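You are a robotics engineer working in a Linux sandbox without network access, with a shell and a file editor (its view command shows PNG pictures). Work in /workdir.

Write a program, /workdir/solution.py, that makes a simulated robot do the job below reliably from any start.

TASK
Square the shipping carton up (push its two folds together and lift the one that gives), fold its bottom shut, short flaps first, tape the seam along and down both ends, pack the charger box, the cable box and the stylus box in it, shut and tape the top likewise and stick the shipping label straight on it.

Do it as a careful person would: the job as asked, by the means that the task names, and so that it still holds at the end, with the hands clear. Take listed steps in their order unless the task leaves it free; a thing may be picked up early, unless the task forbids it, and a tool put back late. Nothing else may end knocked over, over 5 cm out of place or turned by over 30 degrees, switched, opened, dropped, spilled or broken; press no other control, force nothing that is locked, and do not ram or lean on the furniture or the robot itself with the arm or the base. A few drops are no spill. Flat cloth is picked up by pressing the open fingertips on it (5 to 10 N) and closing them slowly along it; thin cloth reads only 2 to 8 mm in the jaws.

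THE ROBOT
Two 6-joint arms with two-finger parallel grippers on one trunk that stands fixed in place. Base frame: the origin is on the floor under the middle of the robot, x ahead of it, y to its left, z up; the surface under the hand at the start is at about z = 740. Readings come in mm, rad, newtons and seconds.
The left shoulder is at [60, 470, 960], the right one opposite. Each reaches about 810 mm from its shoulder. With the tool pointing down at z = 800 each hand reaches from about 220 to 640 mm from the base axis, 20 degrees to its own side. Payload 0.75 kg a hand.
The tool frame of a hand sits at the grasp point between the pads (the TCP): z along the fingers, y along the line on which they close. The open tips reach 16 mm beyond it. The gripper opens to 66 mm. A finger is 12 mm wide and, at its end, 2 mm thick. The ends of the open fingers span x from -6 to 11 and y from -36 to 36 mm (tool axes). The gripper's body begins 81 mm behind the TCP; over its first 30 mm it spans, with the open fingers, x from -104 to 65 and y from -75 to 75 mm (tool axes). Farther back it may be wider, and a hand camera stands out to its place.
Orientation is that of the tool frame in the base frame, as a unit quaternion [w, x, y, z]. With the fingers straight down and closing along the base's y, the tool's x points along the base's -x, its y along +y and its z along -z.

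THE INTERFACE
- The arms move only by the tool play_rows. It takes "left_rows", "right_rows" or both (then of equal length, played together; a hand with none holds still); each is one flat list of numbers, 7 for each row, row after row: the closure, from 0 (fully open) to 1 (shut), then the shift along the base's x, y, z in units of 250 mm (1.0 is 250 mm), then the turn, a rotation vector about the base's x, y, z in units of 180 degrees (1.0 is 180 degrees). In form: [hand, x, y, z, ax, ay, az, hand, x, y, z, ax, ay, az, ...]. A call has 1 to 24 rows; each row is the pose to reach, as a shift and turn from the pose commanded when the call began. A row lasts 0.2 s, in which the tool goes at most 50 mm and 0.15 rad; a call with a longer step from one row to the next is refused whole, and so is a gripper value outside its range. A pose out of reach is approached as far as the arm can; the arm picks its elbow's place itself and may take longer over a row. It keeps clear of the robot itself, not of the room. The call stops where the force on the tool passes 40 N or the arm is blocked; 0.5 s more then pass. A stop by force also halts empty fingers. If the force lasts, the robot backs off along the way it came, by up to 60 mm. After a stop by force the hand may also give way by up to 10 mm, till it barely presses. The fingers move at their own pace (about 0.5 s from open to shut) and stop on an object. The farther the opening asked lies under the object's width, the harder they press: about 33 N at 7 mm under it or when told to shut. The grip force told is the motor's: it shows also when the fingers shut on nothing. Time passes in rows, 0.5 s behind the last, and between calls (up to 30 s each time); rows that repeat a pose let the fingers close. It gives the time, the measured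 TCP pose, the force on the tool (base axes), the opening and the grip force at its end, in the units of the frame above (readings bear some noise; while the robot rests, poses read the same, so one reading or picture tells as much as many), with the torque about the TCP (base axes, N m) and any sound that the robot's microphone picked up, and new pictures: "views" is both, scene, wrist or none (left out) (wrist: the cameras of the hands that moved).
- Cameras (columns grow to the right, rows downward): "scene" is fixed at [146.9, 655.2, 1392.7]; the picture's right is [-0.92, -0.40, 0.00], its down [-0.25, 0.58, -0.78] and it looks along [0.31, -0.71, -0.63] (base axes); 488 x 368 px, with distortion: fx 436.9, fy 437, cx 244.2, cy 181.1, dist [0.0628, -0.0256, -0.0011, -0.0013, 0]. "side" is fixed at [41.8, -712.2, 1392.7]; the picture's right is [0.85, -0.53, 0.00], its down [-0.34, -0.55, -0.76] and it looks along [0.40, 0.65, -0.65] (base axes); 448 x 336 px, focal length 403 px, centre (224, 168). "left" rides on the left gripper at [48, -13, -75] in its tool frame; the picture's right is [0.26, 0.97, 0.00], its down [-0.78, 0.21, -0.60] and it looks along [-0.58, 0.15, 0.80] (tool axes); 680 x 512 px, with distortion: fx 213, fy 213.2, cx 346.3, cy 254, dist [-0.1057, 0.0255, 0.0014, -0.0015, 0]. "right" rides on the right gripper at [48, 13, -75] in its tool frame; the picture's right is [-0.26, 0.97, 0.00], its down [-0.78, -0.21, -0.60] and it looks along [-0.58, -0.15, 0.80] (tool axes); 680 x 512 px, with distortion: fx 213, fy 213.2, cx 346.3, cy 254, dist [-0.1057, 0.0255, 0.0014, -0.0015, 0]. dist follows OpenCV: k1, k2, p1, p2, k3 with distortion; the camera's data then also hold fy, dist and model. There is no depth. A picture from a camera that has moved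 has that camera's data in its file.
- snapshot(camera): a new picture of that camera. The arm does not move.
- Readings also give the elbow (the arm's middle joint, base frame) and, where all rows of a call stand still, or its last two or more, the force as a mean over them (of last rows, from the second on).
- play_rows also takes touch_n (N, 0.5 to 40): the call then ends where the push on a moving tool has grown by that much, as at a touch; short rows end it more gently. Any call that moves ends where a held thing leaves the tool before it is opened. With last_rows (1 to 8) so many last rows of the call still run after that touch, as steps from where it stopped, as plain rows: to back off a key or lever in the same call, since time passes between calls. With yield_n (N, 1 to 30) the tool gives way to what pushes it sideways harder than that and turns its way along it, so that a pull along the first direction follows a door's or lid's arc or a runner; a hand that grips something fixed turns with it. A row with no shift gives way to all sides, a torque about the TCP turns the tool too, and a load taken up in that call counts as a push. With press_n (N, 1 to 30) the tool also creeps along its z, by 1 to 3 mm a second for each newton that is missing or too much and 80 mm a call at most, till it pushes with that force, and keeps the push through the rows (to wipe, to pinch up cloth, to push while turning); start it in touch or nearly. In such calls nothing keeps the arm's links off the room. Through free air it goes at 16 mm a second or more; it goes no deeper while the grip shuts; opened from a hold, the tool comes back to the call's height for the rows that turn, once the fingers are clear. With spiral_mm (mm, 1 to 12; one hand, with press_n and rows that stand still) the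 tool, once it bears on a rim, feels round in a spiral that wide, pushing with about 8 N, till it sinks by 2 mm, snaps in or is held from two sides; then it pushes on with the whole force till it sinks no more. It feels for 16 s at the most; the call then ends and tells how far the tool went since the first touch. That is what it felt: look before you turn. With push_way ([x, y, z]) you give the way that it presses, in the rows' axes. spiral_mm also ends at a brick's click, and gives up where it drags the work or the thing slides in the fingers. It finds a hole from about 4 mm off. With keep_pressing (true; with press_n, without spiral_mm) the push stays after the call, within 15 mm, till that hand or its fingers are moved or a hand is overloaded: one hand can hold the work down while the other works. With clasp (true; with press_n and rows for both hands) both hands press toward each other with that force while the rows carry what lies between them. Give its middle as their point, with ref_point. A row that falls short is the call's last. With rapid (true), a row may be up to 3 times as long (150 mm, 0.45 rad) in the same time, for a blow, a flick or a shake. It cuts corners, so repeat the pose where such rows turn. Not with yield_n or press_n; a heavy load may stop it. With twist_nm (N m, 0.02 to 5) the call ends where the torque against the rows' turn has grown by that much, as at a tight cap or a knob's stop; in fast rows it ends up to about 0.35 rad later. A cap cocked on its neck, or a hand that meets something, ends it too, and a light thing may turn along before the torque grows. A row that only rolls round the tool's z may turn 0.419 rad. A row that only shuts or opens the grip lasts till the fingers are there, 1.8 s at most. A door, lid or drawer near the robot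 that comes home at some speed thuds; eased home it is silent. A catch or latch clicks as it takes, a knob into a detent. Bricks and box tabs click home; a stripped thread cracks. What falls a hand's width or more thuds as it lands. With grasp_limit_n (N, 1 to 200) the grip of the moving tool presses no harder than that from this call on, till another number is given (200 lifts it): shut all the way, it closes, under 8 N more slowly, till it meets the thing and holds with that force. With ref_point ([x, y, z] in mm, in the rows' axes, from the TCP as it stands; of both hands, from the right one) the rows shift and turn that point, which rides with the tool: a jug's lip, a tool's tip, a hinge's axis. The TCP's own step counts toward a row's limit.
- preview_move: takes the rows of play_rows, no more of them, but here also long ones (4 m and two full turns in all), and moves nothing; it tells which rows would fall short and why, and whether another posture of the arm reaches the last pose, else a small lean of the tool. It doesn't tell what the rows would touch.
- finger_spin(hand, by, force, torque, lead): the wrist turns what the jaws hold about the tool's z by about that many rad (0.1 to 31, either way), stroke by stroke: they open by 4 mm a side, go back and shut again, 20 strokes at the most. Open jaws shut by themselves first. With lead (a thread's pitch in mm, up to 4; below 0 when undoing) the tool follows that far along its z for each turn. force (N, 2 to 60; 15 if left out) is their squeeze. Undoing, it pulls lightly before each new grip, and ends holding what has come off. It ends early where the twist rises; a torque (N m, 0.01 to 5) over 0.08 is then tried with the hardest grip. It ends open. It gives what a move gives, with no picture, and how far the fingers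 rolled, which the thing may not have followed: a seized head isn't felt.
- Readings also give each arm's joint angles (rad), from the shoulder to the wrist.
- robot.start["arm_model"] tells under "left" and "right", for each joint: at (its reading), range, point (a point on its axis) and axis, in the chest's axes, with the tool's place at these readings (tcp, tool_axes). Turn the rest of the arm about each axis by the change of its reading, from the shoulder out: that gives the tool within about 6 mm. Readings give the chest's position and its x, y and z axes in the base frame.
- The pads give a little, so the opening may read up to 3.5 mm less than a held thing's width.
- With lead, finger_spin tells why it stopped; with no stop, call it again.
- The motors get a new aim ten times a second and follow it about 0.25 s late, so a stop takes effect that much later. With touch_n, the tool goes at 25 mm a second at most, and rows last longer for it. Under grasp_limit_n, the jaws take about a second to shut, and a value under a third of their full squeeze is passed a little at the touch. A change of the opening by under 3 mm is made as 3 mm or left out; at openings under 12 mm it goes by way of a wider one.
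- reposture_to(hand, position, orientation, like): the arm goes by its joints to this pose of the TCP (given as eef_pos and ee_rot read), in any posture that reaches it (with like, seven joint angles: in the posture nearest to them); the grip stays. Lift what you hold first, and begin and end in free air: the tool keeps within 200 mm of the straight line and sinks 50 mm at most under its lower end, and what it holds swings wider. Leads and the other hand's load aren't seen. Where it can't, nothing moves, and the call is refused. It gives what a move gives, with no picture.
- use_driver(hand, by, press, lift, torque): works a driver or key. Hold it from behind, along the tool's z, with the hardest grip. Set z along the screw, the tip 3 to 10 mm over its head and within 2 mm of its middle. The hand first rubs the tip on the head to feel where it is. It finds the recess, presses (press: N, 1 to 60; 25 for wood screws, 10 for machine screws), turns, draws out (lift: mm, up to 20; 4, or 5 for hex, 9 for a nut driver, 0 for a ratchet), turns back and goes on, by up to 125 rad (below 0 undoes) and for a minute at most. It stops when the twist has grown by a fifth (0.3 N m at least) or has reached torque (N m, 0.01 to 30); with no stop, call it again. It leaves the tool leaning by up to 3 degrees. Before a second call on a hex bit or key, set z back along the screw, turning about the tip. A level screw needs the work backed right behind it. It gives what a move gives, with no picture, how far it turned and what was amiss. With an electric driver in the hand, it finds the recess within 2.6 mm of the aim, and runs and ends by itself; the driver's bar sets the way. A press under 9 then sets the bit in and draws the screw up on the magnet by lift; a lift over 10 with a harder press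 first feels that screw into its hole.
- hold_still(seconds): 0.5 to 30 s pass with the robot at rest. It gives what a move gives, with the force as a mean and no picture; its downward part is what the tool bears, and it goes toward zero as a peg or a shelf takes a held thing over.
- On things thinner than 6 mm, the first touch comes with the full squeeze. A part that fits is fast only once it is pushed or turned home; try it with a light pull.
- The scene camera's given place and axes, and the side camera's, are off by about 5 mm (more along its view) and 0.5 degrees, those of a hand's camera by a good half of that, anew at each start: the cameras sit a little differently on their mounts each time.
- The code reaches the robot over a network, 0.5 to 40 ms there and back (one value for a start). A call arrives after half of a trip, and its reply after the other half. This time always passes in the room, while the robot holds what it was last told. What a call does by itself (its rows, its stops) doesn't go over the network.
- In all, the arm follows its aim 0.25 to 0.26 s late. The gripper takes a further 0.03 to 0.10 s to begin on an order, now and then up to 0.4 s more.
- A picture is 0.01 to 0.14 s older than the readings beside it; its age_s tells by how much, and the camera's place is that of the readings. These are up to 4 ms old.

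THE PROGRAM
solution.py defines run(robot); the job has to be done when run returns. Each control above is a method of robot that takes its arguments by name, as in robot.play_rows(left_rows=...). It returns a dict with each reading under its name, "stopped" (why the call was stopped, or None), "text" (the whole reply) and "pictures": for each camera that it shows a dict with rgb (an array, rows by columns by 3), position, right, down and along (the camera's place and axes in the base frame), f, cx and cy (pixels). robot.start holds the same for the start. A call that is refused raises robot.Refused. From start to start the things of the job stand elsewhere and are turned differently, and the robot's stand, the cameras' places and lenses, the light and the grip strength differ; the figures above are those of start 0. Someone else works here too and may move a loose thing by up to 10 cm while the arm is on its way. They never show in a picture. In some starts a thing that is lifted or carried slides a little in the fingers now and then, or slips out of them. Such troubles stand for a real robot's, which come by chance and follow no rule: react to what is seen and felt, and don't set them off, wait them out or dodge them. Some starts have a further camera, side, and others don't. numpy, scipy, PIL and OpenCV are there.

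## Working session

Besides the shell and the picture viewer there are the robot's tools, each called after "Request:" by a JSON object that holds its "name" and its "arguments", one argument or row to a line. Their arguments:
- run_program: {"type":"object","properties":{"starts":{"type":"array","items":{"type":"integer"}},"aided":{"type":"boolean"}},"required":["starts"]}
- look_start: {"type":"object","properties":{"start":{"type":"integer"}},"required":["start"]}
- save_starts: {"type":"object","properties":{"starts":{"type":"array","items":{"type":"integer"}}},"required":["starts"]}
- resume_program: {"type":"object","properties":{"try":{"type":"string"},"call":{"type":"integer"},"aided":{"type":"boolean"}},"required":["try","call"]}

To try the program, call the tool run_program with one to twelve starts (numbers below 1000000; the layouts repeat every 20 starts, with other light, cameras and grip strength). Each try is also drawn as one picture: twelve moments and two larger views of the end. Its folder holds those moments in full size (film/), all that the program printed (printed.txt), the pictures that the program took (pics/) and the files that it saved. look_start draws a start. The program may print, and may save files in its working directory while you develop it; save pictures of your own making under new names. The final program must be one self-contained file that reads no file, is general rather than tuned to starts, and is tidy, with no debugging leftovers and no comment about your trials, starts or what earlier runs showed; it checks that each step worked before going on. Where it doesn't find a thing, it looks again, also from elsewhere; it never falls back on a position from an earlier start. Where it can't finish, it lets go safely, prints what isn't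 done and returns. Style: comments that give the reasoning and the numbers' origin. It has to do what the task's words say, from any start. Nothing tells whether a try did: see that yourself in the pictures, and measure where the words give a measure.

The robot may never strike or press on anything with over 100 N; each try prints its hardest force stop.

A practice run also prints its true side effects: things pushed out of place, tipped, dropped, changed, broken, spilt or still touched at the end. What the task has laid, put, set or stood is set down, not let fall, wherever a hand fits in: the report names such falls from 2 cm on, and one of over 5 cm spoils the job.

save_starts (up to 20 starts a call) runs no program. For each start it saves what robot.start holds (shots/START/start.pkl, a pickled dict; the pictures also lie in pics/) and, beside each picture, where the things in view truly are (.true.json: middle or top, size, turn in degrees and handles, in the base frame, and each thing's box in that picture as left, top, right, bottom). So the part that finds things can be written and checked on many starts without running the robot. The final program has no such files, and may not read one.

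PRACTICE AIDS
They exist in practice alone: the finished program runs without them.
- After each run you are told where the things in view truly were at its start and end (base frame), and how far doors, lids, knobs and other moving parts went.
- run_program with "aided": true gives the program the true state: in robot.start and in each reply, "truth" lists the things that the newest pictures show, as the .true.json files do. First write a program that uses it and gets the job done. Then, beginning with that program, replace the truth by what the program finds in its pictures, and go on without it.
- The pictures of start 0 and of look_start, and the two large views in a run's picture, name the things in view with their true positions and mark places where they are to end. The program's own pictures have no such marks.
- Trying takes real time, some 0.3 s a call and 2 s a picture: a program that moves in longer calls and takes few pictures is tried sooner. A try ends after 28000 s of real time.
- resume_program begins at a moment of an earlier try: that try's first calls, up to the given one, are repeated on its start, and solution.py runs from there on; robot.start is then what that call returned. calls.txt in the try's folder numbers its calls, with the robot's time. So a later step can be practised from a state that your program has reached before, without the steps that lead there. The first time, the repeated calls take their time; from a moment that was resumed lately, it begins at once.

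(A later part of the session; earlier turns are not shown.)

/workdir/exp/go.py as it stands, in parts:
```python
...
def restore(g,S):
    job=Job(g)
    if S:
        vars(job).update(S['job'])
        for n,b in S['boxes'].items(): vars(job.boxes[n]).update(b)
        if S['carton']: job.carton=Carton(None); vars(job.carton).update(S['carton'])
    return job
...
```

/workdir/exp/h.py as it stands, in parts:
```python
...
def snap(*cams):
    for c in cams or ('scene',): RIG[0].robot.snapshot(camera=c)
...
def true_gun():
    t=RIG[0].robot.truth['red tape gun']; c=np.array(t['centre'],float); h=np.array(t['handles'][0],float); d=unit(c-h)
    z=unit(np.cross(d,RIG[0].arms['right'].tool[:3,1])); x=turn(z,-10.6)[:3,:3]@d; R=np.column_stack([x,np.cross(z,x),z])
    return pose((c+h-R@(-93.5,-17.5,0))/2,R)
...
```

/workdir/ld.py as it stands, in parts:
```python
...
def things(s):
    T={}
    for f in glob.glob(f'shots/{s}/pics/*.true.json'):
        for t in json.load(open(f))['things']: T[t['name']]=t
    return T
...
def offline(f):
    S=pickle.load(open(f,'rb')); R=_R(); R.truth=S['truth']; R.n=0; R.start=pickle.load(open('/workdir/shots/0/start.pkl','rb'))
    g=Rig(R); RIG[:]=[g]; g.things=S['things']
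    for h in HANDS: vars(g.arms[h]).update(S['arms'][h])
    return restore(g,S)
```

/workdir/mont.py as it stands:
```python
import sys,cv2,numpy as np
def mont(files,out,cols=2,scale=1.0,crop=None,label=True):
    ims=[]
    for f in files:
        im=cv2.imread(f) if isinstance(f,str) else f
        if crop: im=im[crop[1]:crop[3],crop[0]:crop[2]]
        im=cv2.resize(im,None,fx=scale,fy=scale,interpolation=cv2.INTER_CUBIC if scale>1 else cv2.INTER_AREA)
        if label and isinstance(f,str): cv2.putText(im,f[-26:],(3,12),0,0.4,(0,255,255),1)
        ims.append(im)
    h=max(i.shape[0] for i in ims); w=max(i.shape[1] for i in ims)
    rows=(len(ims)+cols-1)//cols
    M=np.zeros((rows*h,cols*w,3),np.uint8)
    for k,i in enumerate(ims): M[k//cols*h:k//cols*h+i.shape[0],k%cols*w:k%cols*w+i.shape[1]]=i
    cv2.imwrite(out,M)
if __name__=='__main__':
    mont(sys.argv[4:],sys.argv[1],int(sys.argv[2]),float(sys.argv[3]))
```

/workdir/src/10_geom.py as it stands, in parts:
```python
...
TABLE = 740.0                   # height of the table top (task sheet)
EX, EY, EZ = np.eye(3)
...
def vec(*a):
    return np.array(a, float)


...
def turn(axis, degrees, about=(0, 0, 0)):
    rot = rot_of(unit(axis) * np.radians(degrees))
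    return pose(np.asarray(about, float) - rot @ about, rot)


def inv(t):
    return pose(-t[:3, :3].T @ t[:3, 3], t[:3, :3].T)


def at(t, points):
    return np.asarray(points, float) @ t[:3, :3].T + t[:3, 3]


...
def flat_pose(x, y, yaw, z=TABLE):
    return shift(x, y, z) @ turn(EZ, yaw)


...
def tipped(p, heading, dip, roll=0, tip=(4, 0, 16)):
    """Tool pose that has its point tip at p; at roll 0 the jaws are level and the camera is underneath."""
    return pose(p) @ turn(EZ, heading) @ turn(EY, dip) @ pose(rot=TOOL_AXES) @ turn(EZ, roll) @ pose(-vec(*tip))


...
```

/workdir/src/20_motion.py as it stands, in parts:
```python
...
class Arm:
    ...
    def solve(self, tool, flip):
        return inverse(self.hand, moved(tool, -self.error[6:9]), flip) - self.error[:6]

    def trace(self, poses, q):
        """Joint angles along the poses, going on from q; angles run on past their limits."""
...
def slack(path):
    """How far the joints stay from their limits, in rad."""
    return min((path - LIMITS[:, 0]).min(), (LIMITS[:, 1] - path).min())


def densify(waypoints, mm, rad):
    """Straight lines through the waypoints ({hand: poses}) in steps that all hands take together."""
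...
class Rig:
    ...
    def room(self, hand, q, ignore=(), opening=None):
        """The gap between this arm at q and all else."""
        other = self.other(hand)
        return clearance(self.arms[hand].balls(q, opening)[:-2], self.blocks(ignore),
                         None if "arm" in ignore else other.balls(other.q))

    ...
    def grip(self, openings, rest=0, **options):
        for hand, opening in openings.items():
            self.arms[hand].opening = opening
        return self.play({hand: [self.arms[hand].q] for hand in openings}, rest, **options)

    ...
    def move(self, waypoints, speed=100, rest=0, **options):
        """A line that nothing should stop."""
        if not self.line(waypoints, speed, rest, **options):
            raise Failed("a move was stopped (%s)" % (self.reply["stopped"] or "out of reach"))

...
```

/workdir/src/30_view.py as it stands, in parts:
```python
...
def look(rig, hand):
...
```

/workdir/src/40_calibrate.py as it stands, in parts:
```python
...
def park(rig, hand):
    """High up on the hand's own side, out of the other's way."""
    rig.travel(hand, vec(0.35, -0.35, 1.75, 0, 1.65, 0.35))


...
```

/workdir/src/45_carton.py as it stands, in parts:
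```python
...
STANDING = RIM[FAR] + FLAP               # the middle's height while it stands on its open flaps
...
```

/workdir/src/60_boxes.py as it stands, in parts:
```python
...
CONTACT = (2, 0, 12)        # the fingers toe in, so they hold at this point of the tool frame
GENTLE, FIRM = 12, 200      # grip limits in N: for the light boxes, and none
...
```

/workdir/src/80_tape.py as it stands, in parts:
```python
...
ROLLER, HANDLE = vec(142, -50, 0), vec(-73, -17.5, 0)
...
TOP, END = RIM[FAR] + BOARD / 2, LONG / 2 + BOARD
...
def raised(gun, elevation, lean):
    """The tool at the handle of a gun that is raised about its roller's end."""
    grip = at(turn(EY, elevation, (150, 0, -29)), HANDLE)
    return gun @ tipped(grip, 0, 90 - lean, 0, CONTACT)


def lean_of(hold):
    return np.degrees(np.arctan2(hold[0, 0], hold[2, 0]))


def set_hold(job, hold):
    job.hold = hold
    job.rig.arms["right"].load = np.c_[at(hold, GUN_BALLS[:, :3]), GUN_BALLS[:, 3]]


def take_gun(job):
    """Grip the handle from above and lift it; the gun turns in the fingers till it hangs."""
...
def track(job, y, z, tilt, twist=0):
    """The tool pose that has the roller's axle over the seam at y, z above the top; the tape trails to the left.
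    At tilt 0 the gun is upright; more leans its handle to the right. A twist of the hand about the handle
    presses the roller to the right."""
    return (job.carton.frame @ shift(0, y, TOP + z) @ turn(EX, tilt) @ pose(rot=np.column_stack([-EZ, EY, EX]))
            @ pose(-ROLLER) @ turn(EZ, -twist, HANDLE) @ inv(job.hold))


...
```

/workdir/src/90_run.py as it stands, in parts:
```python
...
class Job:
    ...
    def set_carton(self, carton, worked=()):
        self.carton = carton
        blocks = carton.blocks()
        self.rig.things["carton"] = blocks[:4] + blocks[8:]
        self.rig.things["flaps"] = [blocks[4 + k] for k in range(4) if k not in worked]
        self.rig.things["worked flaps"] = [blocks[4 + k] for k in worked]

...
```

```bash
cd /workdir && cat exp/aid.py exp/h.py exp/go.py o pv ld.py; cat src/30_view.py src/40_calibrate.py
```

```text
FRONT={0:235,1:195,2:195,3:235,4:185,5:235,6:280,7:175,8:150,9:175,10:235,11:160,12:245,13:240,14:180,15:225,16:260,17:280,18:275,19:205}
def truth_of(job,n): return job.rig.robot.truth[n]
def survey(job):
    g=job.rig
    g.things['unknown']=[block(shift(400,0,TABLE),(1000,2000,180)),block(shift(780,-200,TABLE),(500,1200,540))]
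    flat,views=calibrate(g); job.lay_flat(flat); del g.things['unknown']
    T=g.robot.truth
    for b in job.boxes.values(): job.put(b,tpose(b.name))
    job.put_gun(tpose('red tape gun')@shift(0,2,0)); job.put_label(tpose('shipping label')@turn(EZ,90))
    F=tpose('leaflet'); F[2,3]=TABLE; job.put_leaflet(F)
    job.front=min(at(F,(0,0,0))[0]-536,min(b.balls()[:,0].min()-15 for b in job.boxes.values())); job.left_edge=300
    print('flat',flat[:2,3],yaw_of(flat),'front',job.front,'gun',job.gun[:2,3],yaw_of(job.gun),'label',job.label[:2,3],yaw_of(job.label),'leaflet',F[:2,3],yaw_of(F))
def sight_box(job,hand,box):
    look(job.rig,hand); t=truth_of(job,box.name)
    if t['n']!=job.rig.robot.n: print('   box not seen'); return False
    F=tpose(box.name); job.put(box,min((F,F@turn(EZ,180)),key=lambda f:gap(f,box.frame)[1])); return True
def sight_held_box(job,hand,box,grasp):
    look(job.rig,hand); t=truth_of(job,box.name); a=job.rig.arms[hand]
    d=at(inv(a.tool@inv(grasp)),t['centre']); print('   held',box.name,d.round(),'tilt',t['tilt'],'w',a.width)
    return shift(*-d)@grasp if np.abs(d).max()<25 else None
def find_box(job,box):
    for h in HANDS: park(job.rig,h); look(job.rig,h)
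    snap(); print('   find',truth_of(job,box.name)); job.put(box,tpose(box.name))
def sight_flat(job):
    snap(); F=flat_now()@shift(0,1,0); print('   flat off',at(inv(job.flat),F[:3,3]).round(),round(yaw_of(F)-yaw_of(job.flat))); job.lay_flat(F)
def sight_carton(job):
    snap(); job.set_carton(cs(job.carton,'sight',job.upright))
def sight_gun(job):
    look(job.rig,'right'); job.put_gun(tpose('red tape gun')@shift(0,2,0))
def sight_hold(job):
    look(job.rig,'right'); set_hold(job,inv(job.rig.arms['right'].tool)@true_gun())
    if job.rig.arms['right'].goal[1,3]<-470 and job.rig.arms['right'].goal[2,3]>1040: print('   lean %.0f'%lean_of(job.hold),at(job.hold,HANDLE).round())
def sight_label(job):
    look(job.rig,'left'); job.put_label(tpose('shipping label')@turn(EZ,90))
def watch(job,tag):
    c=job.carton; t=job.rig.robot.truth; st(tag)
def watch_gun(job,tag): ts(job.carton,str(tuple(x if isinstance(x,str) else int(x) for x in tag)),job.upright)
def watch_label(job,tag):
    g=job.rig; t=g.robot.truth['shipping label']; a=g.arms['left']; c=true_carton(job.carton,True)
    print('#%d'%g.robot.n,tag,'e',offset(a.goal,a.tool)[:3].round(),'label',(at(inv(c.frame),t['centre'])-(0,0,TOP)).round(),'yaw',t['yaw']-round(yaw_of(c.frame)),'tilt',t['tilt'],np.array(t['foot_top_z'])-845,c.frame[:2,3].round())
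def inspect(job):
    g=job.rig; park(g,'right'); F=job.carton.frame
    g.approach('left',[[F@tipped((0,230,TOP+60),-90,dip,r)] for dip in(25,35) for r in(0,180)]); look(g,'left'); snap(); park(g,'left')

import pickle,sys,json,time
np.set_printoptions(precision=1,suppress=True,linewidth=200)
class Rec:
    def __init__(s,robot): s.robot=robot; s.start=robot.start; s.log=[]; s.n=0; s.truth={}; s.upd(robot.start); s.Refused=robot.Refused
    def upd(s,r):
        for t in r.get('truth') or []: s.truth[t['name']]=dict(t,n=s.n)
    def __getattr__(s,k):
        def f(**a):
            r=getattr(s.robot,k)(**a); s.n+=1; s.upd(r); d=dict(r); d['n']=s.n; d['call']=k
            if RIG: d['err']={h:RIG[0].arms[h].error.copy() for h in HANDS}
            s.log.append(d)
            if r.get('stopped'): print('  #%d STOP'%s.n,r['stopped'])
            for l in r['text'].split('\n'):
                if ('reach' in l or not l.startswith(('t:','heard','left','right','chest','truth','stopped','stops so far'))) and l.strip() and k!='snapshot': print('  #%d'%s.n,l[:200])
            return r
        return f
RIG=[]
def DOWN(*p): return aim(p,-EZ,EY)
def st(tag=''):
    g=RIG[0]; T=g.robot.truth; o='#%d %s'%(g.robot.n,tag)
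    for h in HANDS:
        a=g.arms[h]; e=offset(a.goal,a.tool); o+=f" {h[0]}{a.tool[:3,3].round().astype(int)} e{e[:3].round().astype(int)} F{a.force.round().astype(int)} w{a.width:.0f}"
    c=T.get('shipping carton'); P='shipping carton '
    w=lambda n: '%d'%T[P+n]['now']+('' if T[P+n]['n']==g.robot.n else '?') if P+n in T else '-'
    if c: o+=f" C {np.array(c['centre']).astype(int)} y{c['yaw']:.0f} t{c['tilt']}{'' if c['n']==g.robot.n else '?'} wall {w('left wall')},{w('right wall')}"+''.join(' '+e[0]+':'+','.join(w(s+' '+e+' flap') for s in('left','right','front','back')) for e in('bottom','top'))
    print(o)
def snap(*cams):
    for c in cams or ('scene',): RIG[0].robot.snapshot(camera=c)
def save(**k):
    g=RIG[0]; pickle.dump(dict(k,arms={h:dict(vars(g.arms[h])) for h in HANDS},things=g.things,n=g.robot.n+BASE[0],truth=g.robot.truth),open('state_%d.pkl'%(g.robot.n+BASE[0]),'wb')); print('saved at',g.robot.n+BASE[0])
BASE=[0]
def run(robot):
    R=Rec(robot); g=Rig(R); RIG.append(g); so=sys.stdout; sys.stdout=open('out.txt','w'); S={}
    if STATE:
        S=pickle.loads(STATE); g.things=S['things']; BASE[0]=S['n']
        for k,t in S['truth'].items(): R.truth.setdefault(k,dict(t,n=-1))
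        for h in HANDS:
            vars(g.arms[h]).update(S['arms'][h])
            if 'trim' in S['arms'][h]: del g.arms[h].trim; g.arms[h].sent=g.arms[h].command(g.arms[h].q)
    try: main(g,S)
    except Exception:
        import traceback; traceback.print_exc(file=sys.stdout); print('EXC',file=so)
    finally: sys.stdout.close(); sys.stdout=so; pickle.dump(R.log,open('log.pkl','wb'))
def tpose(name):
    t=RIG[0].robot.truth[name]; return flat_pose(t['centre'][0],t['centre'][1],t['yaw'],t['centre'][2])
def direction(heading,dip): return (turn(EZ,heading)@turn(EY,dip))[:3,0]
def sr(tag=''):
    g=RIG[0]; a=g.arms['right']; e=offset(a.goal,a.tool); print(f"#{g.robot.n} {tag} r{a.tool[:3,3].round().astype(int)} e{e[:3].round().astype(int)} {np.degrees(e[3:]).round()} F{a.force.round().astype(int)} w{a.width:.1f}")
def flat_now():
    return tpose('shipping carton')@turn(EZ,90)@shift(0,-75,-2)
NAMES={NEAR:'front',FAR:'back',LEFT:'left',RIGHT:'right'}
def true_carton(guess,flipped=False):
    "fit the carton to the truth of the newest reply"
    R=RIG[0].robot; T={k[16:]:t for k,t in R.truth.items() if k.startswith('shipping carton') and t['n']==R.n}
    names={NEAR:'back',FAR:'front',LEFT:'left',RIGHT:'right'} if flipped else NAMES; ends=('top','bottom') if flipped else('bottom','top')
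    c=Carton(guess.frame,guess.skew); c.flaps=guess.flaps.copy(); pts=[]
    for k,n in names.items():
        w='' if n=='front' else n+' wall'
        if w in T:
            pts.append((k,None,T[w]['centre']))
            if w: c.skew=(90-T[w]['now'] if n=='back' else T[w]['now']-90)
        for e in(0,1):
            f='%s %s flap'%(n,ends[e])
            if f in T: c.flaps[e,k]=T[f]['now']; pts.append((k,e,T[f]['centre']))
    def res(d):
        c.frame=nudged(guess.frame,d)
        return np.concatenate([(c.wall(k) if e is None else c.flap(k,e)@shift(0,0,38))[:3,3]-p for k,e,p in pts]+[d[3:]*3])
    fit=optimize.least_squares(res,np.zeros(6)); r=res(fit.x); c.misfit=np.abs(r).max()
    return c
def cs(c,tag='',flipped=False):
    g=RIG[0]; c=true_carton(c,flipped); o='#%d %s'%(g.robot.n,tag)
    for h in HANDS:
        a=g.arms[h]; e=offset(a.goal,a.tool); o+=f" {h[0]} e{e[:3].round().astype(int)} F{a.force.round().astype(int)}"
    print(o,'C',c.frame[:3,3].round().astype(int),np.degrees(rotvec(c.frame)).round().astype(int),'skew %.0f'%c.skew,c.flaps.round().astype(int).tolist(),'mf%.0f'%c.misfit); return c
def true_gun():
    t=RIG[0].robot.truth['red tape gun']; c=np.array(t['centre'],float); h=np.array(t['handles'][0],float); d=unit(c-h)
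    z=unit(np.cross(d,RIG[0].arms['right'].tool[:3,1])); x=turn(z,-10.6)[:3,:3]@d; R=np.column_stack([x,np.cross(z,x),z])
    return pose((c+h-R@(-93.5,-17.5,0))/2,R)
def ts(c,tag='',flipped=False):
    g=RIG[0]; heard=g.reply.get('heard'); c=true_carton(c,flipped); G=inv(c.frame)@true_gun(); a=g.arms['right']; e=offset(a.goal,a.tool)
    print('#%d'%g.robot.n,tag,'roller',(at(G,(142,-50,0))-(0,0,52.25)).round(),'phi %.0f lean %.0f'%(np.degrees(np.arctan2(G[1,0],-G[2,0])),np.degrees(np.arcsin(G[0,0]))),'play %.0f'%np.degrees(np.arcsin((inv(a.tool)@true_gun())[1,0])),'e',e[:3].round(),'C',c.frame[:2,3].round(),round(yaw_of(c.frame)),heard or '')
    return c
def checkpoint(job,k):
    g=job.rig; d={a:b for a,b in vars(job).items() if a not in('rig','boxes','carton')}
    save(step=k,job=d,boxes={n:vars(b) for n,b in job.boxes.items()},carton=vars(job.carton) if hasattr(job,'carton') else None)
def restore(g,S):
    job=Job(g)
    if S:
        vars(job).update(S['job'])
        for n,b in S['boxes'].items(): vars(job.boxes[n]).update(b)
        if S['carton']: job.carton=Carton(None); vars(job.carton).update(S['carton'])
    return job
def main(g,S):
    job=restore(g,S)
    if S: snap()
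    for k in range(S.get('step',0),LAST):
        t=time.process_time(); print('==',k,STEPS[k][0]); STEPS[k][1](job); print('   cpu %.0f'%(time.process_time()-t),end=' '); checkpoint(job,k+1)
    snap()
#!/bin/bash
cd /workdir; D=$(ls -d runs/* | tail -1); echo $D; cat $D/out.txt
#!/bin/bash
# pv N cols scale : montage of the newest run's last N pictures
cd /workdir; D=$(ls -d runs/* | tail -1); python3 mont.py v/a.png ${2:-3} ${3:-0.7} $(ls $D/pics/*.png | sort | tail -$1)
import glob,pickle,json,os
for f in sorted(glob.glob('/workdir/src/[1-5]*.py'))+([] if os.environ.get('REAL') else ['/workdir/exp/aid.py'])+sorted(glob.glob('/workdir/src/[6-9]*.py')): exec(compile(open(f).read(),f,'exec'))
from mont import mont
np.set_printoptions(precision=2,suppress=True,linewidth=200)
def last(k=1): return sorted(glob.glob('runs/*'))[-k]
def rpose(r,h):
    w,x,y,z=r[h+'_ee_rot']; return pose(r[h+'_eef_pos'],Rotation.from_quat([x,y,z,w]).as_matrix())
def q6(r,h): return np.array(r[h+'_joint angles'])[[0,1,3,4,5,6]]
def things(s):
    T={}
    for f in glob.glob(f'shots/{s}/pics/*.true.json'):
        for t in json.load(open(f))['things']: T[t['name']]=t
    return T
def load(D): return pickle.load(open(D+'/log.pkl','rb'))
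def plane(v,T,u0,u1,v0,v1,s=2,grid=20,gain=1.0):
    "picture of the plane z=0 of frame T; columns = T's x, rows = T's y"
    X,Y=np.meshgrid(np.arange(u0,u1,1/s),np.arange(v0,v1,1/s)); P=at(T,np.dstack([X,Y,0*X]))
    im=np.clip(v.sample(v.rgb,v.project(P))*gain,0,255).astype(np.uint8)[:,:,::-1].copy()
    if grid:
        for x in range(-1000,1000,grid):
            if u0<x<u1: im[::3,int((x-u0)*s)]=(0,255,255); cv2.putText(im,str(x),(int((x-u0)*s)+1,10),0,.33,(0,0,255),1)
            if v0<x<v1: im[int((x-v0)*s),::3]=(0,255,255); cv2.putText(im,str(x),(0,int((x-v0)*s)-1),0,.33,(0,0,255),1)
    return im
def views(f):
    out=[]
    for d in pickle.load(open(f,'rb')):
        v=View.__new__(View); vars(v).update(d); out.append(v)
    return out
def bgr(v): return np.clip(v.rgb,0,255).astype(np.uint8)[:,:,::-1].copy()
exec(open('/workdir/exp/h.py').read().replace('precision=1','precision=1'))
class _R: pass
def replay(D,n):
    "Rig-like state at reply n of run D"
    L=load(D); R=_R(); R.truth={}; R.n=n
    for d in L[:n]:
        for t in d.get('truth') or []: R.truth[t['name']]=dict(t,n=d['n'])
        if 'left_eef_pos' in d: R.start=d
    g=Rig(R); RIG[:]=[g]
    for h in HANDS: g.arms[h].error=L[n-1]['err'][h]
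    return g
exec(open('/workdir/exp/go.py').read())
def offline(f):
    S=pickle.load(open(f,'rb')); R=_R(); R.truth=S['truth']; R.n=0; R.start=pickle.load(open('/workdir/shots/0/start.pkl','rb'))
    g=Rig(R); RIG[:]=[g]; g.things=S['things']
    for h in HANDS: vars(g.arms[h]).update(S['arms'][h])
    return restore(g,S)


# ------------------------------------------------------------------- pictures

class View:
    """A picture with its camera's lens and pose (x right, y down, z along)."""

    def __init__(self, picture):
        self.rgb = np.asarray(picture["rgb"], np.float32)
        # Differences of logarithms depend neither on the brightness nor on the colour cast.
        self.log = np.log(cv2.GaussianBlur(self.rgb, (0, 0), 0.8) + 6)
        self.focal = vec(picture["f"], picture.get("fy", picture["f"]))
        self.centre = vec(picture["cx"], picture["cy"])
        self.dist = np.asarray(picture.get("dist", np.zeros(5)), float)
        u, _, v = np.linalg.svd(np.column_stack([picture["right"], picture["down"], picture["along"]]))
        self.camera = pose(picture["position"], u @ v)
        self.free = np.ones(self.rgb.shape[:2], np.uint8)

    def project(self, points, camera=None):
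        """Pixels of points; far off the picture for those behind the lens or outside its field."""
        camera = self.camera if camera is None else camera
        c = (points - camera[:3, 3]) @ camera[:3, :3]
        depth = np.maximum(c[..., 2], 1.0)
        x, y = c[..., 0] / depth, c[..., 1] / depth
        r2 = x * x + y * y
        k1, k2, p1, p2 = self.dist[:4]
        scale = 1 + k1 * r2 + k2 * r2 * r2
        pixels = np.stack([x * scale + 2 * p1 * x * y + p2 * (r2 + 2 * x * x),
                           y * scale + p1 * (r2 + 2 * y * y) + 2 * p2 * x * y], -1) * self.focal + self.centre
        pixels[(c[..., 2] <= 1) | (r2 > (6 if k2 > 0 else 1))] = -1000
        return pixels

    def rays(self, pixels):
        """Directions in the base frame that the pixels look along."""
        lens = np.array([[self.focal[0], 0, self.centre[0]], [0, self.focal[1], self.centre[1]], [0, 0, 1]])
        plain = cv2.undistortPointsIter(np.asarray(pixels, float).reshape(-1, 1, 2), lens, self.dist, None, None,
                                        (cv2.TERM_CRITERIA_COUNT, 30, 0))[:, 0]
        return np.c_[plain, np.ones(len(plain))] @ self.camera[:3, :3].T

    def on_plane(self, pixels, height):
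        rays = self.rays(pixels)
        eye = self.camera[:3, 3]
        return eye + rays * ((height - eye[2]) / np.minimum(rays[:, 2], -1e-3))[:, None]

    def sample(self, image, pixels, border=0):
        flat = np.asarray(pixels, np.float32).reshape(-1, 2)
        padded = np.r_[flat, np.zeros((-len(flat) % 1024, 2), np.float32)].reshape(-1, 1024, 2)
        out = cv2.remap(image, padded, None, cv2.INTER_LINEAR, borderValue=border)
        return out.reshape((-1,) + image.shape[2:])[:len(flat)].reshape(pixels.shape[:-1] + image.shape[2:])

    def sees(self, pixels):
        return self.sample(self.free * 255, pixels) == 255

    def hide(self, balls):
        """Mark what lies behind these balls as not seen."""
        height, width = self.free.shape
        grid = np.dstack(np.meshgrid(np.arange(1.5, width, 4), np.arange(1.5, height, 4)))
        hidden = behind(self.camera[:3, 3], self.rays(grid), balls).reshape(grid.shape[:2])
        self.free[np.kron(hidden, np.ones((4, 4)))[:height, :width] > 0] = 0

    def across(self, points, tangents, camera=None):
        """Pixels of points on edges, and the edges' normals there: outward where a face lies to the left."""
        pixels = self.project(points, camera)
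        along = self.project(points + tangents, camera) - pixels
        along /= np.linalg.norm(along, axis=-1, keepdims=True) + 1e-9
        return pixels, np.stack([-along[..., 1], along[..., 0]], -1)

    def edges(self, image, points, tangents, reach, camera=None, signed=True, least=0.05):
        """The strongest step of the image within reach (pixels) across each edge point."""
        pixels, normals = self.across(points, tangents, camera)
        s = np.arange(-reach - 1.5, reach + 1.6, 0.5)
        grid = pixels[:, None] + normals[:, None] * s[:, None]
        sideways = normals[:, None, ::-1] * (1.5, -1.5)
        profile = sum(self.sample(image, grid + k * sideways) for k in (-1, 0, 1)) / 3
        step, s = profile[:, :-4] - profile[:, 4:], s[2:-2]
        step = step if signed else np.linalg.norm(step.reshape(step.shape[:2] + (-1,)), axis=2)
        # Very strong steps count little more than clear ones, so that the nearer of two wins.
        k = np.argmax(np.minimum(step, 0.3 + 0.2 * step) * np.exp(-0.5 * (s / reach) ** 2), 1).clip(1, len(s) - 2)
        a, b, c = (step[np.arange(len(k)), k + d] for d in (-1, 0, 1))
        found = s[k] + 0.5 * np.clip((a - c) / (2 * (a - 2 * b + c) - 1e-9), -0.5, 0.5)
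        seen = self.sees(grid).all(1)
        return pixels + normals * found[:, None], normals, seen & (b > least) & (b >= np.maximum(a, c)), seen


def behind(eye, rays, balls):
    """Which rays from the eye meet one of the balls (those round the eye itself apart)."""
    centres = balls[:, :3] - eye
    distance = np.linalg.norm(centres, axis=1)
    cos = np.sqrt(1 - np.minimum(balls[:, 3] / distance, 1) ** 2)
    outside = distance > balls[:, 3] + 5
    rays = rays / np.linalg.norm(rays, axis=1, keepdims=True)
    return (rays @ (centres / distance[:, None]).T > cos)[:, outside].any(1)


def edge_points(segments, count):
    """Points spread over the segments, and the segments' directions at them."""
    segments = np.asarray(segments, float)
    s = np.linspace(0.07, 0.93, count)[:, None]
    points = segments[:, None, 0] * (1 - s) + segments[:, None, 1] * s
    along = segments[:, 1] - segments[:, 0]
    return points.reshape(-1, 3), np.repeat(along / np.linalg.norm(along, axis=1, keepdims=True), count, 0)


def placed_camera(view, arm, error=None):
    """The true pose of a hand's camera when it took the view."""
    error = arm.error if error is None else error
    told = inv(forward(arm.hand, view.joints)) @ view.told
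    return arm.true(view.joints, error) @ nudged(told, error[9:])


def look(rig, hand):
    arm = rig.arms[hand]
    view = View(rig.robot.snapshot(camera=hand)["pictures"][hand])
    view.hand, view.told, view.joints = hand, view.camera, arm.joints
    view.camera = placed_camera(view, arm)
    view.hide(np.vstack([a.balls(a.joints, a.width) for a in rig.arms.values()]))
    return view


def viewpoints(rig, hand, target, distances, tilts, count=400):
    """Joint angles, found by chance, at which the hand points at the target from free air."""
    arm, random, found = rig.arms[hand], np.random.default_rng(1), []
    for _ in range(count):
        z = (turn(EZ, random.uniform(0, 360)) @ turn(EX, random.uniform(*tilts)))[:3, :3] @ -EZ
        tool = aim(target - z * random.uniform(*distances), z, random.normal(size=3))
        for flip in (False, True):
            q = arm.solve(tool, flip)
            if slack(q) > 0.2 and abs(q[3]) < 1.5 and abs(q[5]) < 2.2 and abs(q[4]) > 0.25 and rig.room(hand, q) > 30:
                found.append(q)
    return found


# ---------------------------------------------------------------- calibration
# The flat carton is the pattern. Its frame: origin on the table under its middle, x toward the top
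# flaps, y toward the left fold. It is 370 x 254 mm; the long flaps reach to 127, the short to 123.

def flat_outline():
    """The flat carton's upper edges, the card to their left; the first ten make the outline."""
    def top(x, y):
        return x, y, 12.5 if y < 35 else 11.5 - 0.03 * (y - 38)
    outline = [(127, -182, 127, 32), (123, 38, 123, 182), (53, -182, 127, -182), (123, 182, 53, 182)]
    slots = [(127, 32, 53, 32), (53, 38, 123, 38)]
    folds = [(-48, -185, 48, -185), (48, 185, -48, 185)]

    def mirrored(lines):
        return lines + [(-c, d, -a, b) for a, b, c, d in lines]
    return [(top(a, b), top(c, d)) for a, b, c, d in mirrored(outline) + folds + mirrored(slots)]


def card_image(view):
    """Card is brighter than the wood, and yellower."""
    return 2 * view.log[..., 1] - view.log[..., 0]


def slopes(view, image, blur):
    smooth = cv2.GaussianBlur(image, (0, 0), blur)
    return np.dstack([cv2.Sobel(smooth, cv2.CV_32F, *d) / 8 * view.free for d in ((1, 0), (0, 1))])


def find_flat(view, x=(230, 600), y=(-480, -60), yaw=(-40, 50)):
    """The flat carton's pose that fits the view best, roughly."""
    slope = slopes(view, card_image(view), 3.5)
    points, tangents = edge_points(flat_outline()[:10], 5)
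    spots = np.dstack(np.meshgrid(np.arange(*x, 8), np.arange(*y, 8), TABLE)[:3]).reshape(-1, 1, 3)
    best = (-np.inf, None)
    for angle in np.arange(*yaw, 3):
        turned = turn(EZ, angle)
        pixels, normals = view.across(spots + at(turned, points), at(turned, tangents))
        score = np.clip(-(view.sample(slope, pixels) * normals).sum(2), -0.01, 0.025).sum(1)
        best = max(best, (score.max(), pose(spots[score.argmax(), 0]) @ turned), key=lambda b: b[0])
    return best[1]


def locate_camera(view, flat, degrees):
    """The camera's pose over the flat carton and its covariance; None if the edges do not fit."""
    points, tangents = edge_points(flat_outline(), 14)
    points, tangents = at(flat, points), tangents @ flat[:3, :3].T
    image = card_image(view)
    slope = slopes(view, image, 2.5)

    def score(d):
        pixels, normals = view.across(points[:140:2], tangents[:140:2], nudged(view.camera, d))
        return np.clip(-(view.sample(slope, pixels) * normals).sum(1), 0, 0.03).sum()

    steps = np.radians(np.arange(-degrees, degrees + 0.1, 1.5))
    d = max((vec(0, 0, 0, *w) for w in itertools.product(steps, repeat=3)), key=score)
    for reach in (12, 10, 7, 5, 3, 2.5):
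        pixels, normals, good, seen = view.edges(image, points, tangents, reach, nudged(view.camera, d))
        good[140:] &= reach <= 5
        if good.sum() < 40:
            return None

        def misfit(d):
            return np.r_[((view.project(points, nudged(view.camera, d)) - pixels) * normals).sum(1)[good], d[:3] / 30]

        fit = optimize.least_squares(misfit, d, loss="soft_l1", f_scale=reach / 6, x_scale=[1] * 3 + [0.005] * 3)
        d = fit.x
    if (np.abs(fit.fun) < 0.7).sum() < 0.65 * seen.sum():
        return None
    return inv(flat) @ nudged(view.camera, d), np.linalg.inv(fit.jac.T @ fit.jac)


# How large each error may be, from the task sheet: joints (rad), foot, camera place (mm) and axes.
ERROR_SIZE = np.r_[np.radians([0.5, 0.5, 0.5, 3, 3, 3]), 4, 4, 4, 2.5, 2.5, 2.5, np.radians([0.3] * 3)]


def adjust(rig, sightings, flat):
    """Fit the arms' errors and the carton's pose to the sightings; gives that pose and their misfits."""
    noise = np.diag(np.r_[[0.7] * 3, [0.002] * 3] ** 2)
    weights = [np.linalg.inv(np.linalg.cholesky(spread + noise)) for _, _, spread in sightings]

    def misfit(x):
        errors = dict(zip(HANDS, x[3:].reshape(2, -1) * ERROR_SIZE))
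        return np.concatenate([weight @ offset(placed_camera(view, rig.arms[view.hand], errors[view.hand]),
                                               flat_pose(*x[:3]) @ seen)
                               for (view, seen, _), weight in zip(sightings, weights)] + [x[3:]])

    start = np.concatenate([flat[:2, 3], [yaw_of(flat)]] + [rig.arms[hand].error / ERROR_SIZE for hand in HANDS])
    fit = optimize.least_squares(misfit, start, loss="soft_l1", f_scale=2.5)
    for hand, error in zip(HANDS, fit.x[3:].reshape(2, -1) * ERROR_SIZE):
        rig.arms[hand].error = error
    return flat_pose(*fit.x[:3]), np.linalg.norm(fit.fun[:6 * len(sightings)].reshape(-1, 6), axis=1)


def park(rig, hand):
    """High up on the hand's own side, out of the other's way."""
    rig.travel(hand, vec(0.35, -0.35, 1.75, 0, 1.65, 0.35))


def calibrate(rig):
    """Look at the flat carton from many postures. Gives its pose and the views."""
    views, sightings, flat = [], [], None
    rig.travel("right", aim((330, -270, 1090), (0.1, 0, -1), EY))
    park(rig, "left")
    for hand in ("right", "left"):
        arm = rig.arms[hand]
        if flat is None:
            flat = find_flat(look(rig, hand))
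        choice = viewpoints(rig, hand, flat[:3, 3], (220, 420), (0, 60), 1500)
        visited, count = [], 0
        while count < 7 and len(visited) < 14 and choice:
            # Postures that differ most tell the joints' errors apart best.
            q = max(choice, key=lambda q: min((np.linalg.norm((q - v) * (2, 2, 2, 1, 1, 0.5)) for v in visited),
                                              default=-np.abs(q - arm.q).sum()))
            visited.append(q)
            rig.travel(hand, q)
            views.append(look(rig, hand))
            sighting = locate_camera(views[-1], flat, 3 if count >= 2 else 9)
            if sighting is not None:
                count += 1
                sightings.append((views[-1],) + sighting)
                flat, misfits = adjust(rig, sightings, flat)
        park(rig, hand)
    print(len(views), np.round(misfits, 1))
    for view in views:
        view.camera = placed_camera(view, rig.arms[view.hand])
    return flat, views
```

```bash
cd /workdir && ./go 7 runs/058_start13/state_221.pkl && echo ok
```

```text
ok
```

Request:
{"name": "resume_program", "arguments": {
  "try": "058_start13",
  "call": 221,
  "aided": true
}}

```text
start 13: the program ran to its end; ended at 477 s after 32 calls; force stops 0; side effects: ship gun is still touched; picture: runs/068_start13/film.png
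truly, at the start (base frame, mm): shipping carton middle [425.0, -175.0, 742.0], turned -90.0 degrees; charger box middle [427.0, 10.0, 758.0], turned 13.0 degrees; shipping carton inside top [380.0, -175.0, 818.0], turned -90.0 degrees; cable box middle [434.0, 150.0, 752.0], turned 140.0 degrees; stylus box middle [329.0, 128.0, 751.0], turned 106.0 degrees; shipping label middle [535.0, 95.0, 815.0], turned -90.0 degrees; shipping carton left bottom flap middle [340.0, -140.0, 748.0], turned to 0.0 degrees (shut 90.0, open 0.0); shipping carton front bottom flap middle [336.0, -175.0, 742.0], turned to 0.0 degrees (shut 90.0, open 0.0); shipping carton left wall middle [425.0, -140.0, 748.0], turned to 2.0 degrees (shut 90.0, open 0.0); shipping carton back bottom flap middle [336.0, -325.0, 751.0], turned to 0.0 degrees (shut 90.0, open 0.0); shipping carton back wall middle [425.0, -325.0, 751.0], turned to 178.0 degrees (shut 90.0, open 0.0); shipping carton right bottom flap middle [340.0, -360.0, 744.0], turned to -0.0 degrees (shut 90.0, open 0.0); shipping carton left top flap middle [510.0, -140.0, 748.0], turned to 0.0 degrees (shut 90.0, open 0.0); shipping carton front top flap middle [514.0, -175.0, 742.0], turned to 0.0 degrees (shut 90.0, open 0.0); shipping carton right wall middle [425.0, -360.0, 744.0], turned to 2.0 degrees (shut 90.0, open 0.0); shipping carton back top flap middle [514.0, -325.0, 751.0], turned to 0.0 degrees (shut 90.0, open 0.0)
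truly, at the end (base frame, mm): shipping carton middle [273.0, -230.0, 866.0], turned -80.0 degrees; charger box middle [378.0, 238.0, 758.0], turned 44.0 degrees; cable box middle [434.0, 150.0, 752.0], turned 140.0 degrees; stylus box middle [280.0, 201.0, 751.0], turned 90.0 degrees; red tape gun middle [312.0, -484.0, 994.0], turned -179.0 degrees; shipping carton right bottom flap middle [360.0, -288.0, 911.0], turned to 92.7 degrees (shut 90.0, open 0.0); shipping carton right wall middle [367.0, -326.0, 866.0], turned to 91.0 degrees (shut 90.0, open 0.0); shipping carton front bottom flap middle [302.0, -225.0, 941.0], turned to 51.8 degrees (shut 90.0, open 0.0); shipping carton back bottom flap middle [394.0, -206.0, 941.0], turned to 52.1 degrees (shut 90.0, open 0.0); shipping carton back wall middle [424.0, -201.0, 866.0], turned to 89.0 degrees (shut 90.0, open 0.0); shipping carton left bottom flap middle [337.0, -143.0, 914.0], turned to 88.2 degrees (shut 90.0, open 0.0); shipping carton front top flap middle [273.0, -230.0, 778.0], turned to 0.0 degrees (shut 90.0, open 0.0); shipping carton left wall middle [330.0, -105.0, 866.0], turned to 91.0 degrees (shut 90.0, open 0.0)
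truly, parts that move: shipping carton left bottom flap turns from 90 (shut) to 0 (open) degrees: 0 at the start, 0 to 88.2 on the way, 88.2 at the end; shipping carton front bottom flap turns from 90 (shut) to 0 (open) degrees: 0 at the start, 0 to 51.8 on the way, 51.8 at the end; shipping carton left wall turns from 90 (shut) to 0 (open) degrees: 2 at the start, 2 to 91 on the way, 91 at the end; shipping carton back bottom flap turns from 90 (shut) to 0 (open) degrees: 0 at the start, 0 to 52.1 on the way, 52.1 at the end; shipping carton back wall turns from 90 (shut) to 0 (open) degrees: 178 at the start, 89 to 178 on the way, 89 at the end; shipping carton right bottom flap turns from 90 (shut) to 0 (open) degrees: -0 at the start, -0 to 92.7 on the way, 92.7 at the end; shipping carton left top flap turns from 90 (shut) to 0 (open) degrees: 0 at the start, 0 to 0 on the way, 0 at the end; shipping carton front top flap turns from 90 (shut) to 0 (open) degrees: 0 at the start, 0 to 0 on the way, 0 at the end
EXC
```

```bash
cd /workdir && ./o
```

```text
runs/068_start13
== 5 taping the bottom
   approach right 0 of 1 gap 131 [-0.4  0.2  2.  -0.   1.  -0.6]
   lean 7 [ 2. -0. 13.]
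   lean 28 [ 4. -0. 13.]
   lean 29 [ 4. -0. 13.]
   lean 58 [ 6. -0. 13.]
   lean 58 [ 5. -1. 13.]
   lean 58 [ 5. -1. 12.]
   lean 57 [ 5. -1. 13.]
   lean 25 [ 4. -0. 14.]
   lean 80 [ 7. -1. 12.]
Traceback (most recent call last):
  File "solution.py", line 1661, in run
    try: main(g,S)
         ~~~~^^^^^
  File "solution.py", line 1718, in main
    t=time.process_time(); print('==',k,STEPS[k][0]); STEPS[k][1](job); print('   cpu %.0f'%(time.process_time()-t),end=' '); checkpoint(job,k+1)
                                                      ~~~~~~~~~~~^^^^^
  File "solution.py", line 1448, in tape
    take_gun(job)
    ~~~~~~~~^^^^^
  File "solution.py", line 1316, in take_gun
    hang(job)
    ~~~~^^^^^
  File "solution.py", line 1331, in hang
    raise Failed("the tape gun does not hang right")
<run_path>.Failed: the tape gun does not hang right
```

```bash
cd /workdir && cat > /tmp/lean.py <<'E'
import sys; sys.path.insert(0,'/workdir')
from ld import *
job=offline('runs/058_start13/state_221.pkl'); g=job.rig
del g.things['gun']
for fx in (350,400):
  for up,z in ((0,STANDING),(1,TOP)):
    job.carton.frame=flat_pose(fx,-212,10,TABLE+z); job.carton.flaps[0]=90; job.set_carton(job.carton)
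    for lean in (15,20,25,30,35,43,50,55,60):
        hold=inv(raised(np.eye(4),60,90-(60-lean)))@turn(EY,60,(150,0,-29)); set_hold(job,hold)
        steps=[(-END-60,90,25),(0,60,0),(END+40,35,0),(END+32,-48,0),(END+8,-48,0,20),(END+8,15,0,20),(END-8,-4,0,10),(-END,-4,10),(-END-24,14,25),(-END-26,4,78),(-END+2,-55,78),(-END-210,-45,40),(-END-110,60,20)]
        a=g.arms['right']; poses=[track(job,*s) for s in steps]; poses=[poses[0]]+densify({'r':poses},25,.1)['r']
        p=a.trace(poses,a.solve(poses[0],False))
        a.load=np.zeros((0,4))
        print(fx,up,'lean %.0f'%lean_of(hold),'slack %.2f'%slack(p),'min|q4| %.2f'%np.abs(p[:,4]).min(),'swing %.2f'%np.abs(np.diff(p[:,3])).max(),'room %.0f'%min(g.room('right',q,('arm',)) for q in p),p.min(0).round(1),p.max(0).round(1))
E
python3 /tmp/lean.py
```

```text
350 0 lean 15 slack -0.81 min|q4| 1.52 swing 0.11 room 142 [-0.7 -0.2 -0.2 -0.6  1.5 -1. ] [1.2 0.8 1.8 1.  2.3 0.9]
350 0 lean 20 slack -0.73 min|q4| 1.41 swing 0.13 room 138 [-0.8 -0.3 -0.1 -0.6  1.4 -1. ] [1.2 0.8 1.9 1.1 2.2 0.9]
350 0 lean 25 slack -0.65 min|q4| 1.31 swing 0.13 room 133 [-0.8 -0.4 -0.  -0.7  1.3 -1. ] [1.2 0.7 2.  1.1 2.2 1. ]
350 0 lean 30 slack -0.12 min|q4| 1.21 swing 0.13 room 126 [-0.8 -0.4  0.5 -0.7  1.2 -1.1] [1.2 0.6 2.  1.2 2.  1. ]
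350 0 lean 35 slack 0.11 min|q4| 1.10 swing 0.15 room 116 [-0.8 -0.5  0.7 -0.7  1.1 -1.1] [1.3 0.5 2.1 1.2 1.9 1.1]
350 0 lean 43 slack 0.32 min|q4| 0.93 swing 0.19 room 102 [-0.9 -0.6  0.9 -0.8  0.9 -1.2] [1.3 0.4 2.2 1.3 1.7 1.2]
350 0 lean 50 slack 0.27 min|q4| 0.77 swing 0.24 room 85 [-0.9 -0.6  1.1 -0.9  0.8 -1.2] [1.3 0.3 2.3 1.4 1.6 1.3]
350 0 lean 55 slack 0.23 min|q4| 0.66 swing 0.29 room 72 [-0.9 -0.7  1.2 -1.   0.7 -1.3] [1.4 0.3 2.4 1.5 1.5 1.4]
350 0 lean 60 slack 0.19 min|q4| 0.55 swing 0.35 room 59 [-0.9 -0.7  1.3 -1.1  0.5 -1.3] [1.4 0.3 2.4 1.6 1.5 1.5]
350 1 lean 15 slack -0.04 min|q4| 1.27 swing 0.10 room 68 [-0.7 -0.3  0.6 -0.5  1.3 -1.1] [1.2 0.7 1.9 1.  2.  0.9]
350 1 lean 20 slack 0.14 min|q4| 1.17 swing 0.11 room 68 [-0.8 -0.3  0.7 -0.5  1.2 -1.2] [1.2 0.7 2.  1.  1.9 1. ]
350 1 lean 25 slack 0.27 min|q4| 1.07 swing 0.13 room 67 [-0.8 -0.4  0.9 -0.6  1.1 -1.2] [1.2 0.7 2.1 1.1 1.8 1. ]
350 1 lean 30 slack 0.39 min|q4| 0.96 swing 0.15 room 66 [-0.8 -0.4  1.  -0.6  1.  -1.2] [1.2 0.6 2.1 1.2 1.7 1.1]
350 1 lean 35 slack 0.42 min|q4| 0.86 swing 0.18 room 65 [-0.8 -0.5  1.1 -0.7  0.9 -1.3] [1.3 0.6 2.2 1.2 1.6 1.2]
350 1 lean 43 slack 0.34 min|q4| 0.68 swing 0.24 room 63 [-0.9 -0.6  1.3 -0.8  0.7 -1.4] [1.3 0.6 2.3 1.3 1.6 1.4]
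350 1 lean 50 slack 0.27 min|q4| 0.52 swing 0.33 room 61 [-0.9 -0.6  1.4 -1.   0.5 -1.5] [1.3 0.6 2.4 1.4 1.5 1.5]
350 1 lean 55 slack 0.23 min|q4| 0.41 swing 0.45 room 60 [-0.9 -0.7  1.4 -1.1  0.4 -1.5] [1.4 0.6 2.5 1.5 1.5 1.6]
350 1 lean 60 slack 0.19 min|q4| 0.29 swing 0.65 room 55 [-0.9 -0.7  1.5 -1.2  0.3 -1.6] [1.4 0.6 2.5 1.6 1.5 1.7]
400 0 lean 15 slack -0.94 min|q4| 1.53 swing 0.10 room 142 [-0.7 -0.1 -0.3 -0.5  1.5 -0.9] [1.1 0.8 1.6 1.1 2.2 0.8]
400 0 lean 20 slack -0.85 min|q4| 1.42 swing 0.11 room 142 [-0.7 -0.1 -0.2 -0.6  1.4 -0.9] [1.1 0.8 1.7 1.1 2.2 0.8]
400 0 lean 25 slack -0.75 min|q4| 1.31 swing 0.12 room 141 [-0.7 -0.2 -0.2 -0.7  1.3 -0.9] [1.1 0.8 1.8 1.2 2.1 0.8]
400 0 lean 30 slack -0.66 min|q4| 1.19 swing 0.12 room 140 [-0.7 -0.3 -0.1 -0.7  1.2 -1. ] [1.2 0.7 1.9 1.2 2.  0.9]
400 0 lean 35 slack -0.13 min|q4| 1.08 swing 0.14 room 134 [-0.8 -0.3  0.5 -0.7  1.1 -1. ] [1.2 0.6 1.9 1.3 1.9 1. ]
400 0 lean 43 slack 0.20 min|q4| 0.89 swing 0.17 room 122 [-0.8 -0.4  0.8 -0.8  0.9 -1.1] [1.2 0.4 2.1 1.4 1.7 1.1]
400 0 lean 50 slack 0.38 min|q4| 0.73 swing 0.21 room 108 [-0.8 -0.5  1.  -0.9  0.7 -1.2] [1.2 0.4 2.2 1.5 1.5 1.2]
400 0 lean 55 slack 0.40 min|q4| 0.60 swing 0.25 room 99 [-0.8 -0.5  1.1 -1.   0.6 -1.2] [1.3 0.4 2.2 1.6 1.4 1.3]
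400 0 lean 60 slack 0.37 min|q4| 0.48 swing 0.32 room 86 [-0.8 -0.5  1.2 -1.1  0.5 -1.3] [1.3 0.3 2.3 1.7 1.4 1.4]
400 1 lean 15 slack -0.66 min|q4| 1.28 swing 0.11 room 68 [-0.7 -0.1 -0.1 -0.5  1.3 -1. ] [1.1 0.9 1.7 1.1 2.1 0.8]
400 1 lean 20 slack -0.17 min|q4| 1.17 swing 0.11 room 68 [-0.7 -0.2  0.4 -0.5  1.2 -1. ] [1.1 0.8 1.8 1.1 2.  0.9]
400 1 lean 25 slack 0.08 min|q4| 1.06 swing 0.12 room 67 [-0.7 -0.2  0.7 -0.6  1.1 -1.1] [1.1 0.7 1.9 1.2 1.8 0.9]
400 1 lean 30 slack 0.25 min|q4| 0.95 swing 0.14 room 66 [-0.7 -0.3  0.8 -0.6  0.9 -1.1] [1.2 0.7 2.  1.2 1.7 1. ]
400 1 lean 35 slack 0.38 min|q4| 0.83 swing 0.16 room 65 [-0.8 -0.3  1.  -0.7  0.8 -1.2] [1.2 0.7 2.1 1.3 1.6 1.1]
400 1 lean 43 slack 0.51 min|q4| 0.64 swing 0.22 room 63 [-0.8 -0.4  1.2 -0.8  0.6 -1.3] [1.2 0.6 2.2 1.4 1.5 1.3]
400 1 lean 50 slack 0.44 min|q4| 0.47 swing 0.31 room 61 [-0.8 -0.5  1.3 -1.   0.5 -1.4] [1.2 0.6 2.3 1.5 1.5 1.4]
400 1 lean 55 slack 0.40 min|q4| 0.34 swing 0.42 room 60 [-0.8 -0.5  1.4 -1.1  0.3 -1.4] [1.3 0.6 2.3 1.6 1.4 1.5]
400 1 lean 60 slack 0.37 min|q4| 0.21 swing 0.66 room 58 [-0.8 -0.5  1.4 -1.2  0.2 -1.5] [1.3 0.6 2.4 1.7 1.4 1.7]
```

```bash
cd /workdir && cat > exp/x1.py <<'E'
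def hang(job):
    rig=job.rig; a=rig.arms['right']
    spot = vec(job.site[0, 3] + 10, -500, TABLE + 290)
    def go(t,lim):
        rig.move({'right':tipped(spot,0,90-t,0,CONTACT)})
        if lim:
            rig.grip({'right':0},rest=4,grasp_limit_n=lim); f=rig.reply['right_finger_force']; w=a.width
            rig.grip({'right':0},rest=2,grasp_limit_n=FIRM)
        else: f=w=0
        look(rig,'right'); set_hold(job,inv(a.tool)@true_gun())
        print('tilt',t,'lim',lim,'f',f,'w',w,a.width,rig.reply['right_finger_force'],'lean %.0f'%lean_of(job.hold),at(job.hold,HANDLE).round(1),'play %.0f'%np.degrees(np.arcsin(job.hold[1,0])))
    for t,lim in ((55,0),(55,20),(55,14),(55,10),(55,7),(15,0),(15,14),(15,10),(60,10),(25,10),(60,10),(25,7),(60,7),(25,5),(55,5)): go(t,lim)
def main(g,S):
    job=restore(g,S); snap(); park(g,'left'); take_gun(job)
E
MORE=exp/x1.py ./go 7 runs/058_start13/state_221.pkl
```

```text
(no output)
```

Request:
{"name": "resume_program", "arguments": {
  "try": "058_start13",
  "call": 221,
  "aided": true
}}

```text
start 13: the program ran to its end; ended at 497 s after 69 calls; force stops 0; side effects: ship gun is still touched; picture: runs/069_start13/film.png
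truly, at the start (base frame, mm): shipping carton middle [425.0, -175.0, 742.0], turned -90.0 degrees; charger box middle [427.0, 10.0, 758.0], turned 13.0 degrees; shipping carton inside top [380.0, -175.0, 818.0], turned -90.0 degrees; cable box middle [434.0, 150.0, 752.0], turned 140.0 degrees; stylus box middle [329.0, 128.0, 751.0], turned 106.0 degrees; shipping label middle [535.0, 95.0, 815.0], turned -90.0 degrees; shipping carton left bottom flap middle [340.0, -140.0, 748.0], turned to 0.0 degrees (shut 90.0, open 0.0); shipping carton front bottom flap middle [336.0, -175.0, 742.0], turned to 0.0 degrees (shut 90.0, open 0.0); shipping carton left wall middle [425.0, -140.0, 748.0], turned to 2.0 degrees (shut 90.0, open 0.0); shipping carton back bottom flap middle [336.0, -325.0, 751.0], turned to 0.0 degrees (shut 90.0, open 0.0); shipping carton back wall middle [425.0, -325.0, 751.0], turned to 178.0 degrees (shut 90.0, open 0.0); shipping carton right bottom flap middle [340.0, -360.0, 744.0], turned to -0.0 degrees (shut 90.0, open 0.0); shipping carton left top flap middle [510.0, -140.0, 748.0], turned to 0.0 degrees (shut 90.0, open 0.0); shipping carton front top flap middle [514.0, -175.0, 742.0], turned to 0.0 degrees (shut 90.0, open 0.0); shipping carton right wall middle [425.0, -360.0, 744.0], turned to 2.0 degrees (shut 90.0, open 0.0); shipping carton back top flap middle [514.0, -325.0, 751.0], turned to 0.0 degrees (shut 90.0, open 0.0)
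truly, at the end (base frame, mm): shipping carton middle [273.0, -230.0, 866.0], turned -80.0 degrees; charger box middle [378.0, 238.0, 758.0], turned 44.0 degrees; cable box middle [434.0, 150.0, 752.0], turned 140.0 degrees; stylus box middle [280.0, 201.0, 751.0], turned 90.0 degrees; shipping label middle [535.0, 95.0, 815.0], turned -90.0 degrees; red tape gun middle [349.0, -485.0, 924.0], turned -173.0 degrees; shipping carton right wall middle [367.0, -326.0, 866.0], turned to 91.0 degrees (shut 90.0, open 0.0); shipping carton right bottom flap middle [360.0, -288.0, 911.0], turned to 92.7 degrees (shut 90.0, open 0.0); shipping carton front bottom flap middle [302.0, -225.0, 941.0], turned to 51.8 degrees (shut 90.0, open 0.0); shipping carton right top flap middle [367.0, -326.0, 782.0], turned to -0.0 degrees (shut 90.0, open 0.0); shipping carton back bottom flap middle [394.0, -206.0, 941.0], turned to 52.1 degrees (shut 90.0, open 0.0); shipping carton back wall middle [424.0, -201.0, 866.0], turned to 89.0 degrees (shut 90.0, open 0.0); shipping carton left bottom flap middle [337.0, -143.0, 914.0], turned to 88.2 degrees (shut 90.0, open 0.0); shipping carton front top flap middle [273.0, -230.0, 778.0], turned to 0.0 degrees (shut 90.0, open 0.0); shipping carton left wall middle [330.0, -105.0, 866.0], turned to 91.0 degrees (shut 90.0, open 0.0)
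truly, parts that move: shipping carton left bottom flap turns from 90 (shut) to 0 (open) degrees: 0 at the start, 0 to 88.2 on the way, 88.2 at the end; shipping carton front bottom flap turns from 90 (shut) to 0 (open) degrees: 0 at the start, 0 to 51.8 on the way, 51.8 at the end; shipping carton left wall turns from 90 (shut) to 0 (open) degrees: 2 at the start, 2 to 91 on the way, 91 at the end; shipping carton back bottom flap turns from 90 (shut) to 0 (open) degrees: 0 at the start, 0 to 52.1 on the way, 52.1 at the end; shipping carton back wall turns from 90 (shut) to 0 (open) degrees: 178 at the start, 89 to 178 on the way, 89 at the end; shipping carton right bottom flap turns from 90 (shut) to 0 (open) degrees: -0 at the start, -0 to 92.7 on the way, 92.7 at the end; shipping carton left top flap turns from 90 (shut) to 0 (open) degrees: 0 at the start, 0 to 0 on the way, 0 at the end; shipping carton front top flap turns from 90 (shut) to 0 (open) degrees: 0 at the start, 0 to 0 on the way, 0 at the end
```

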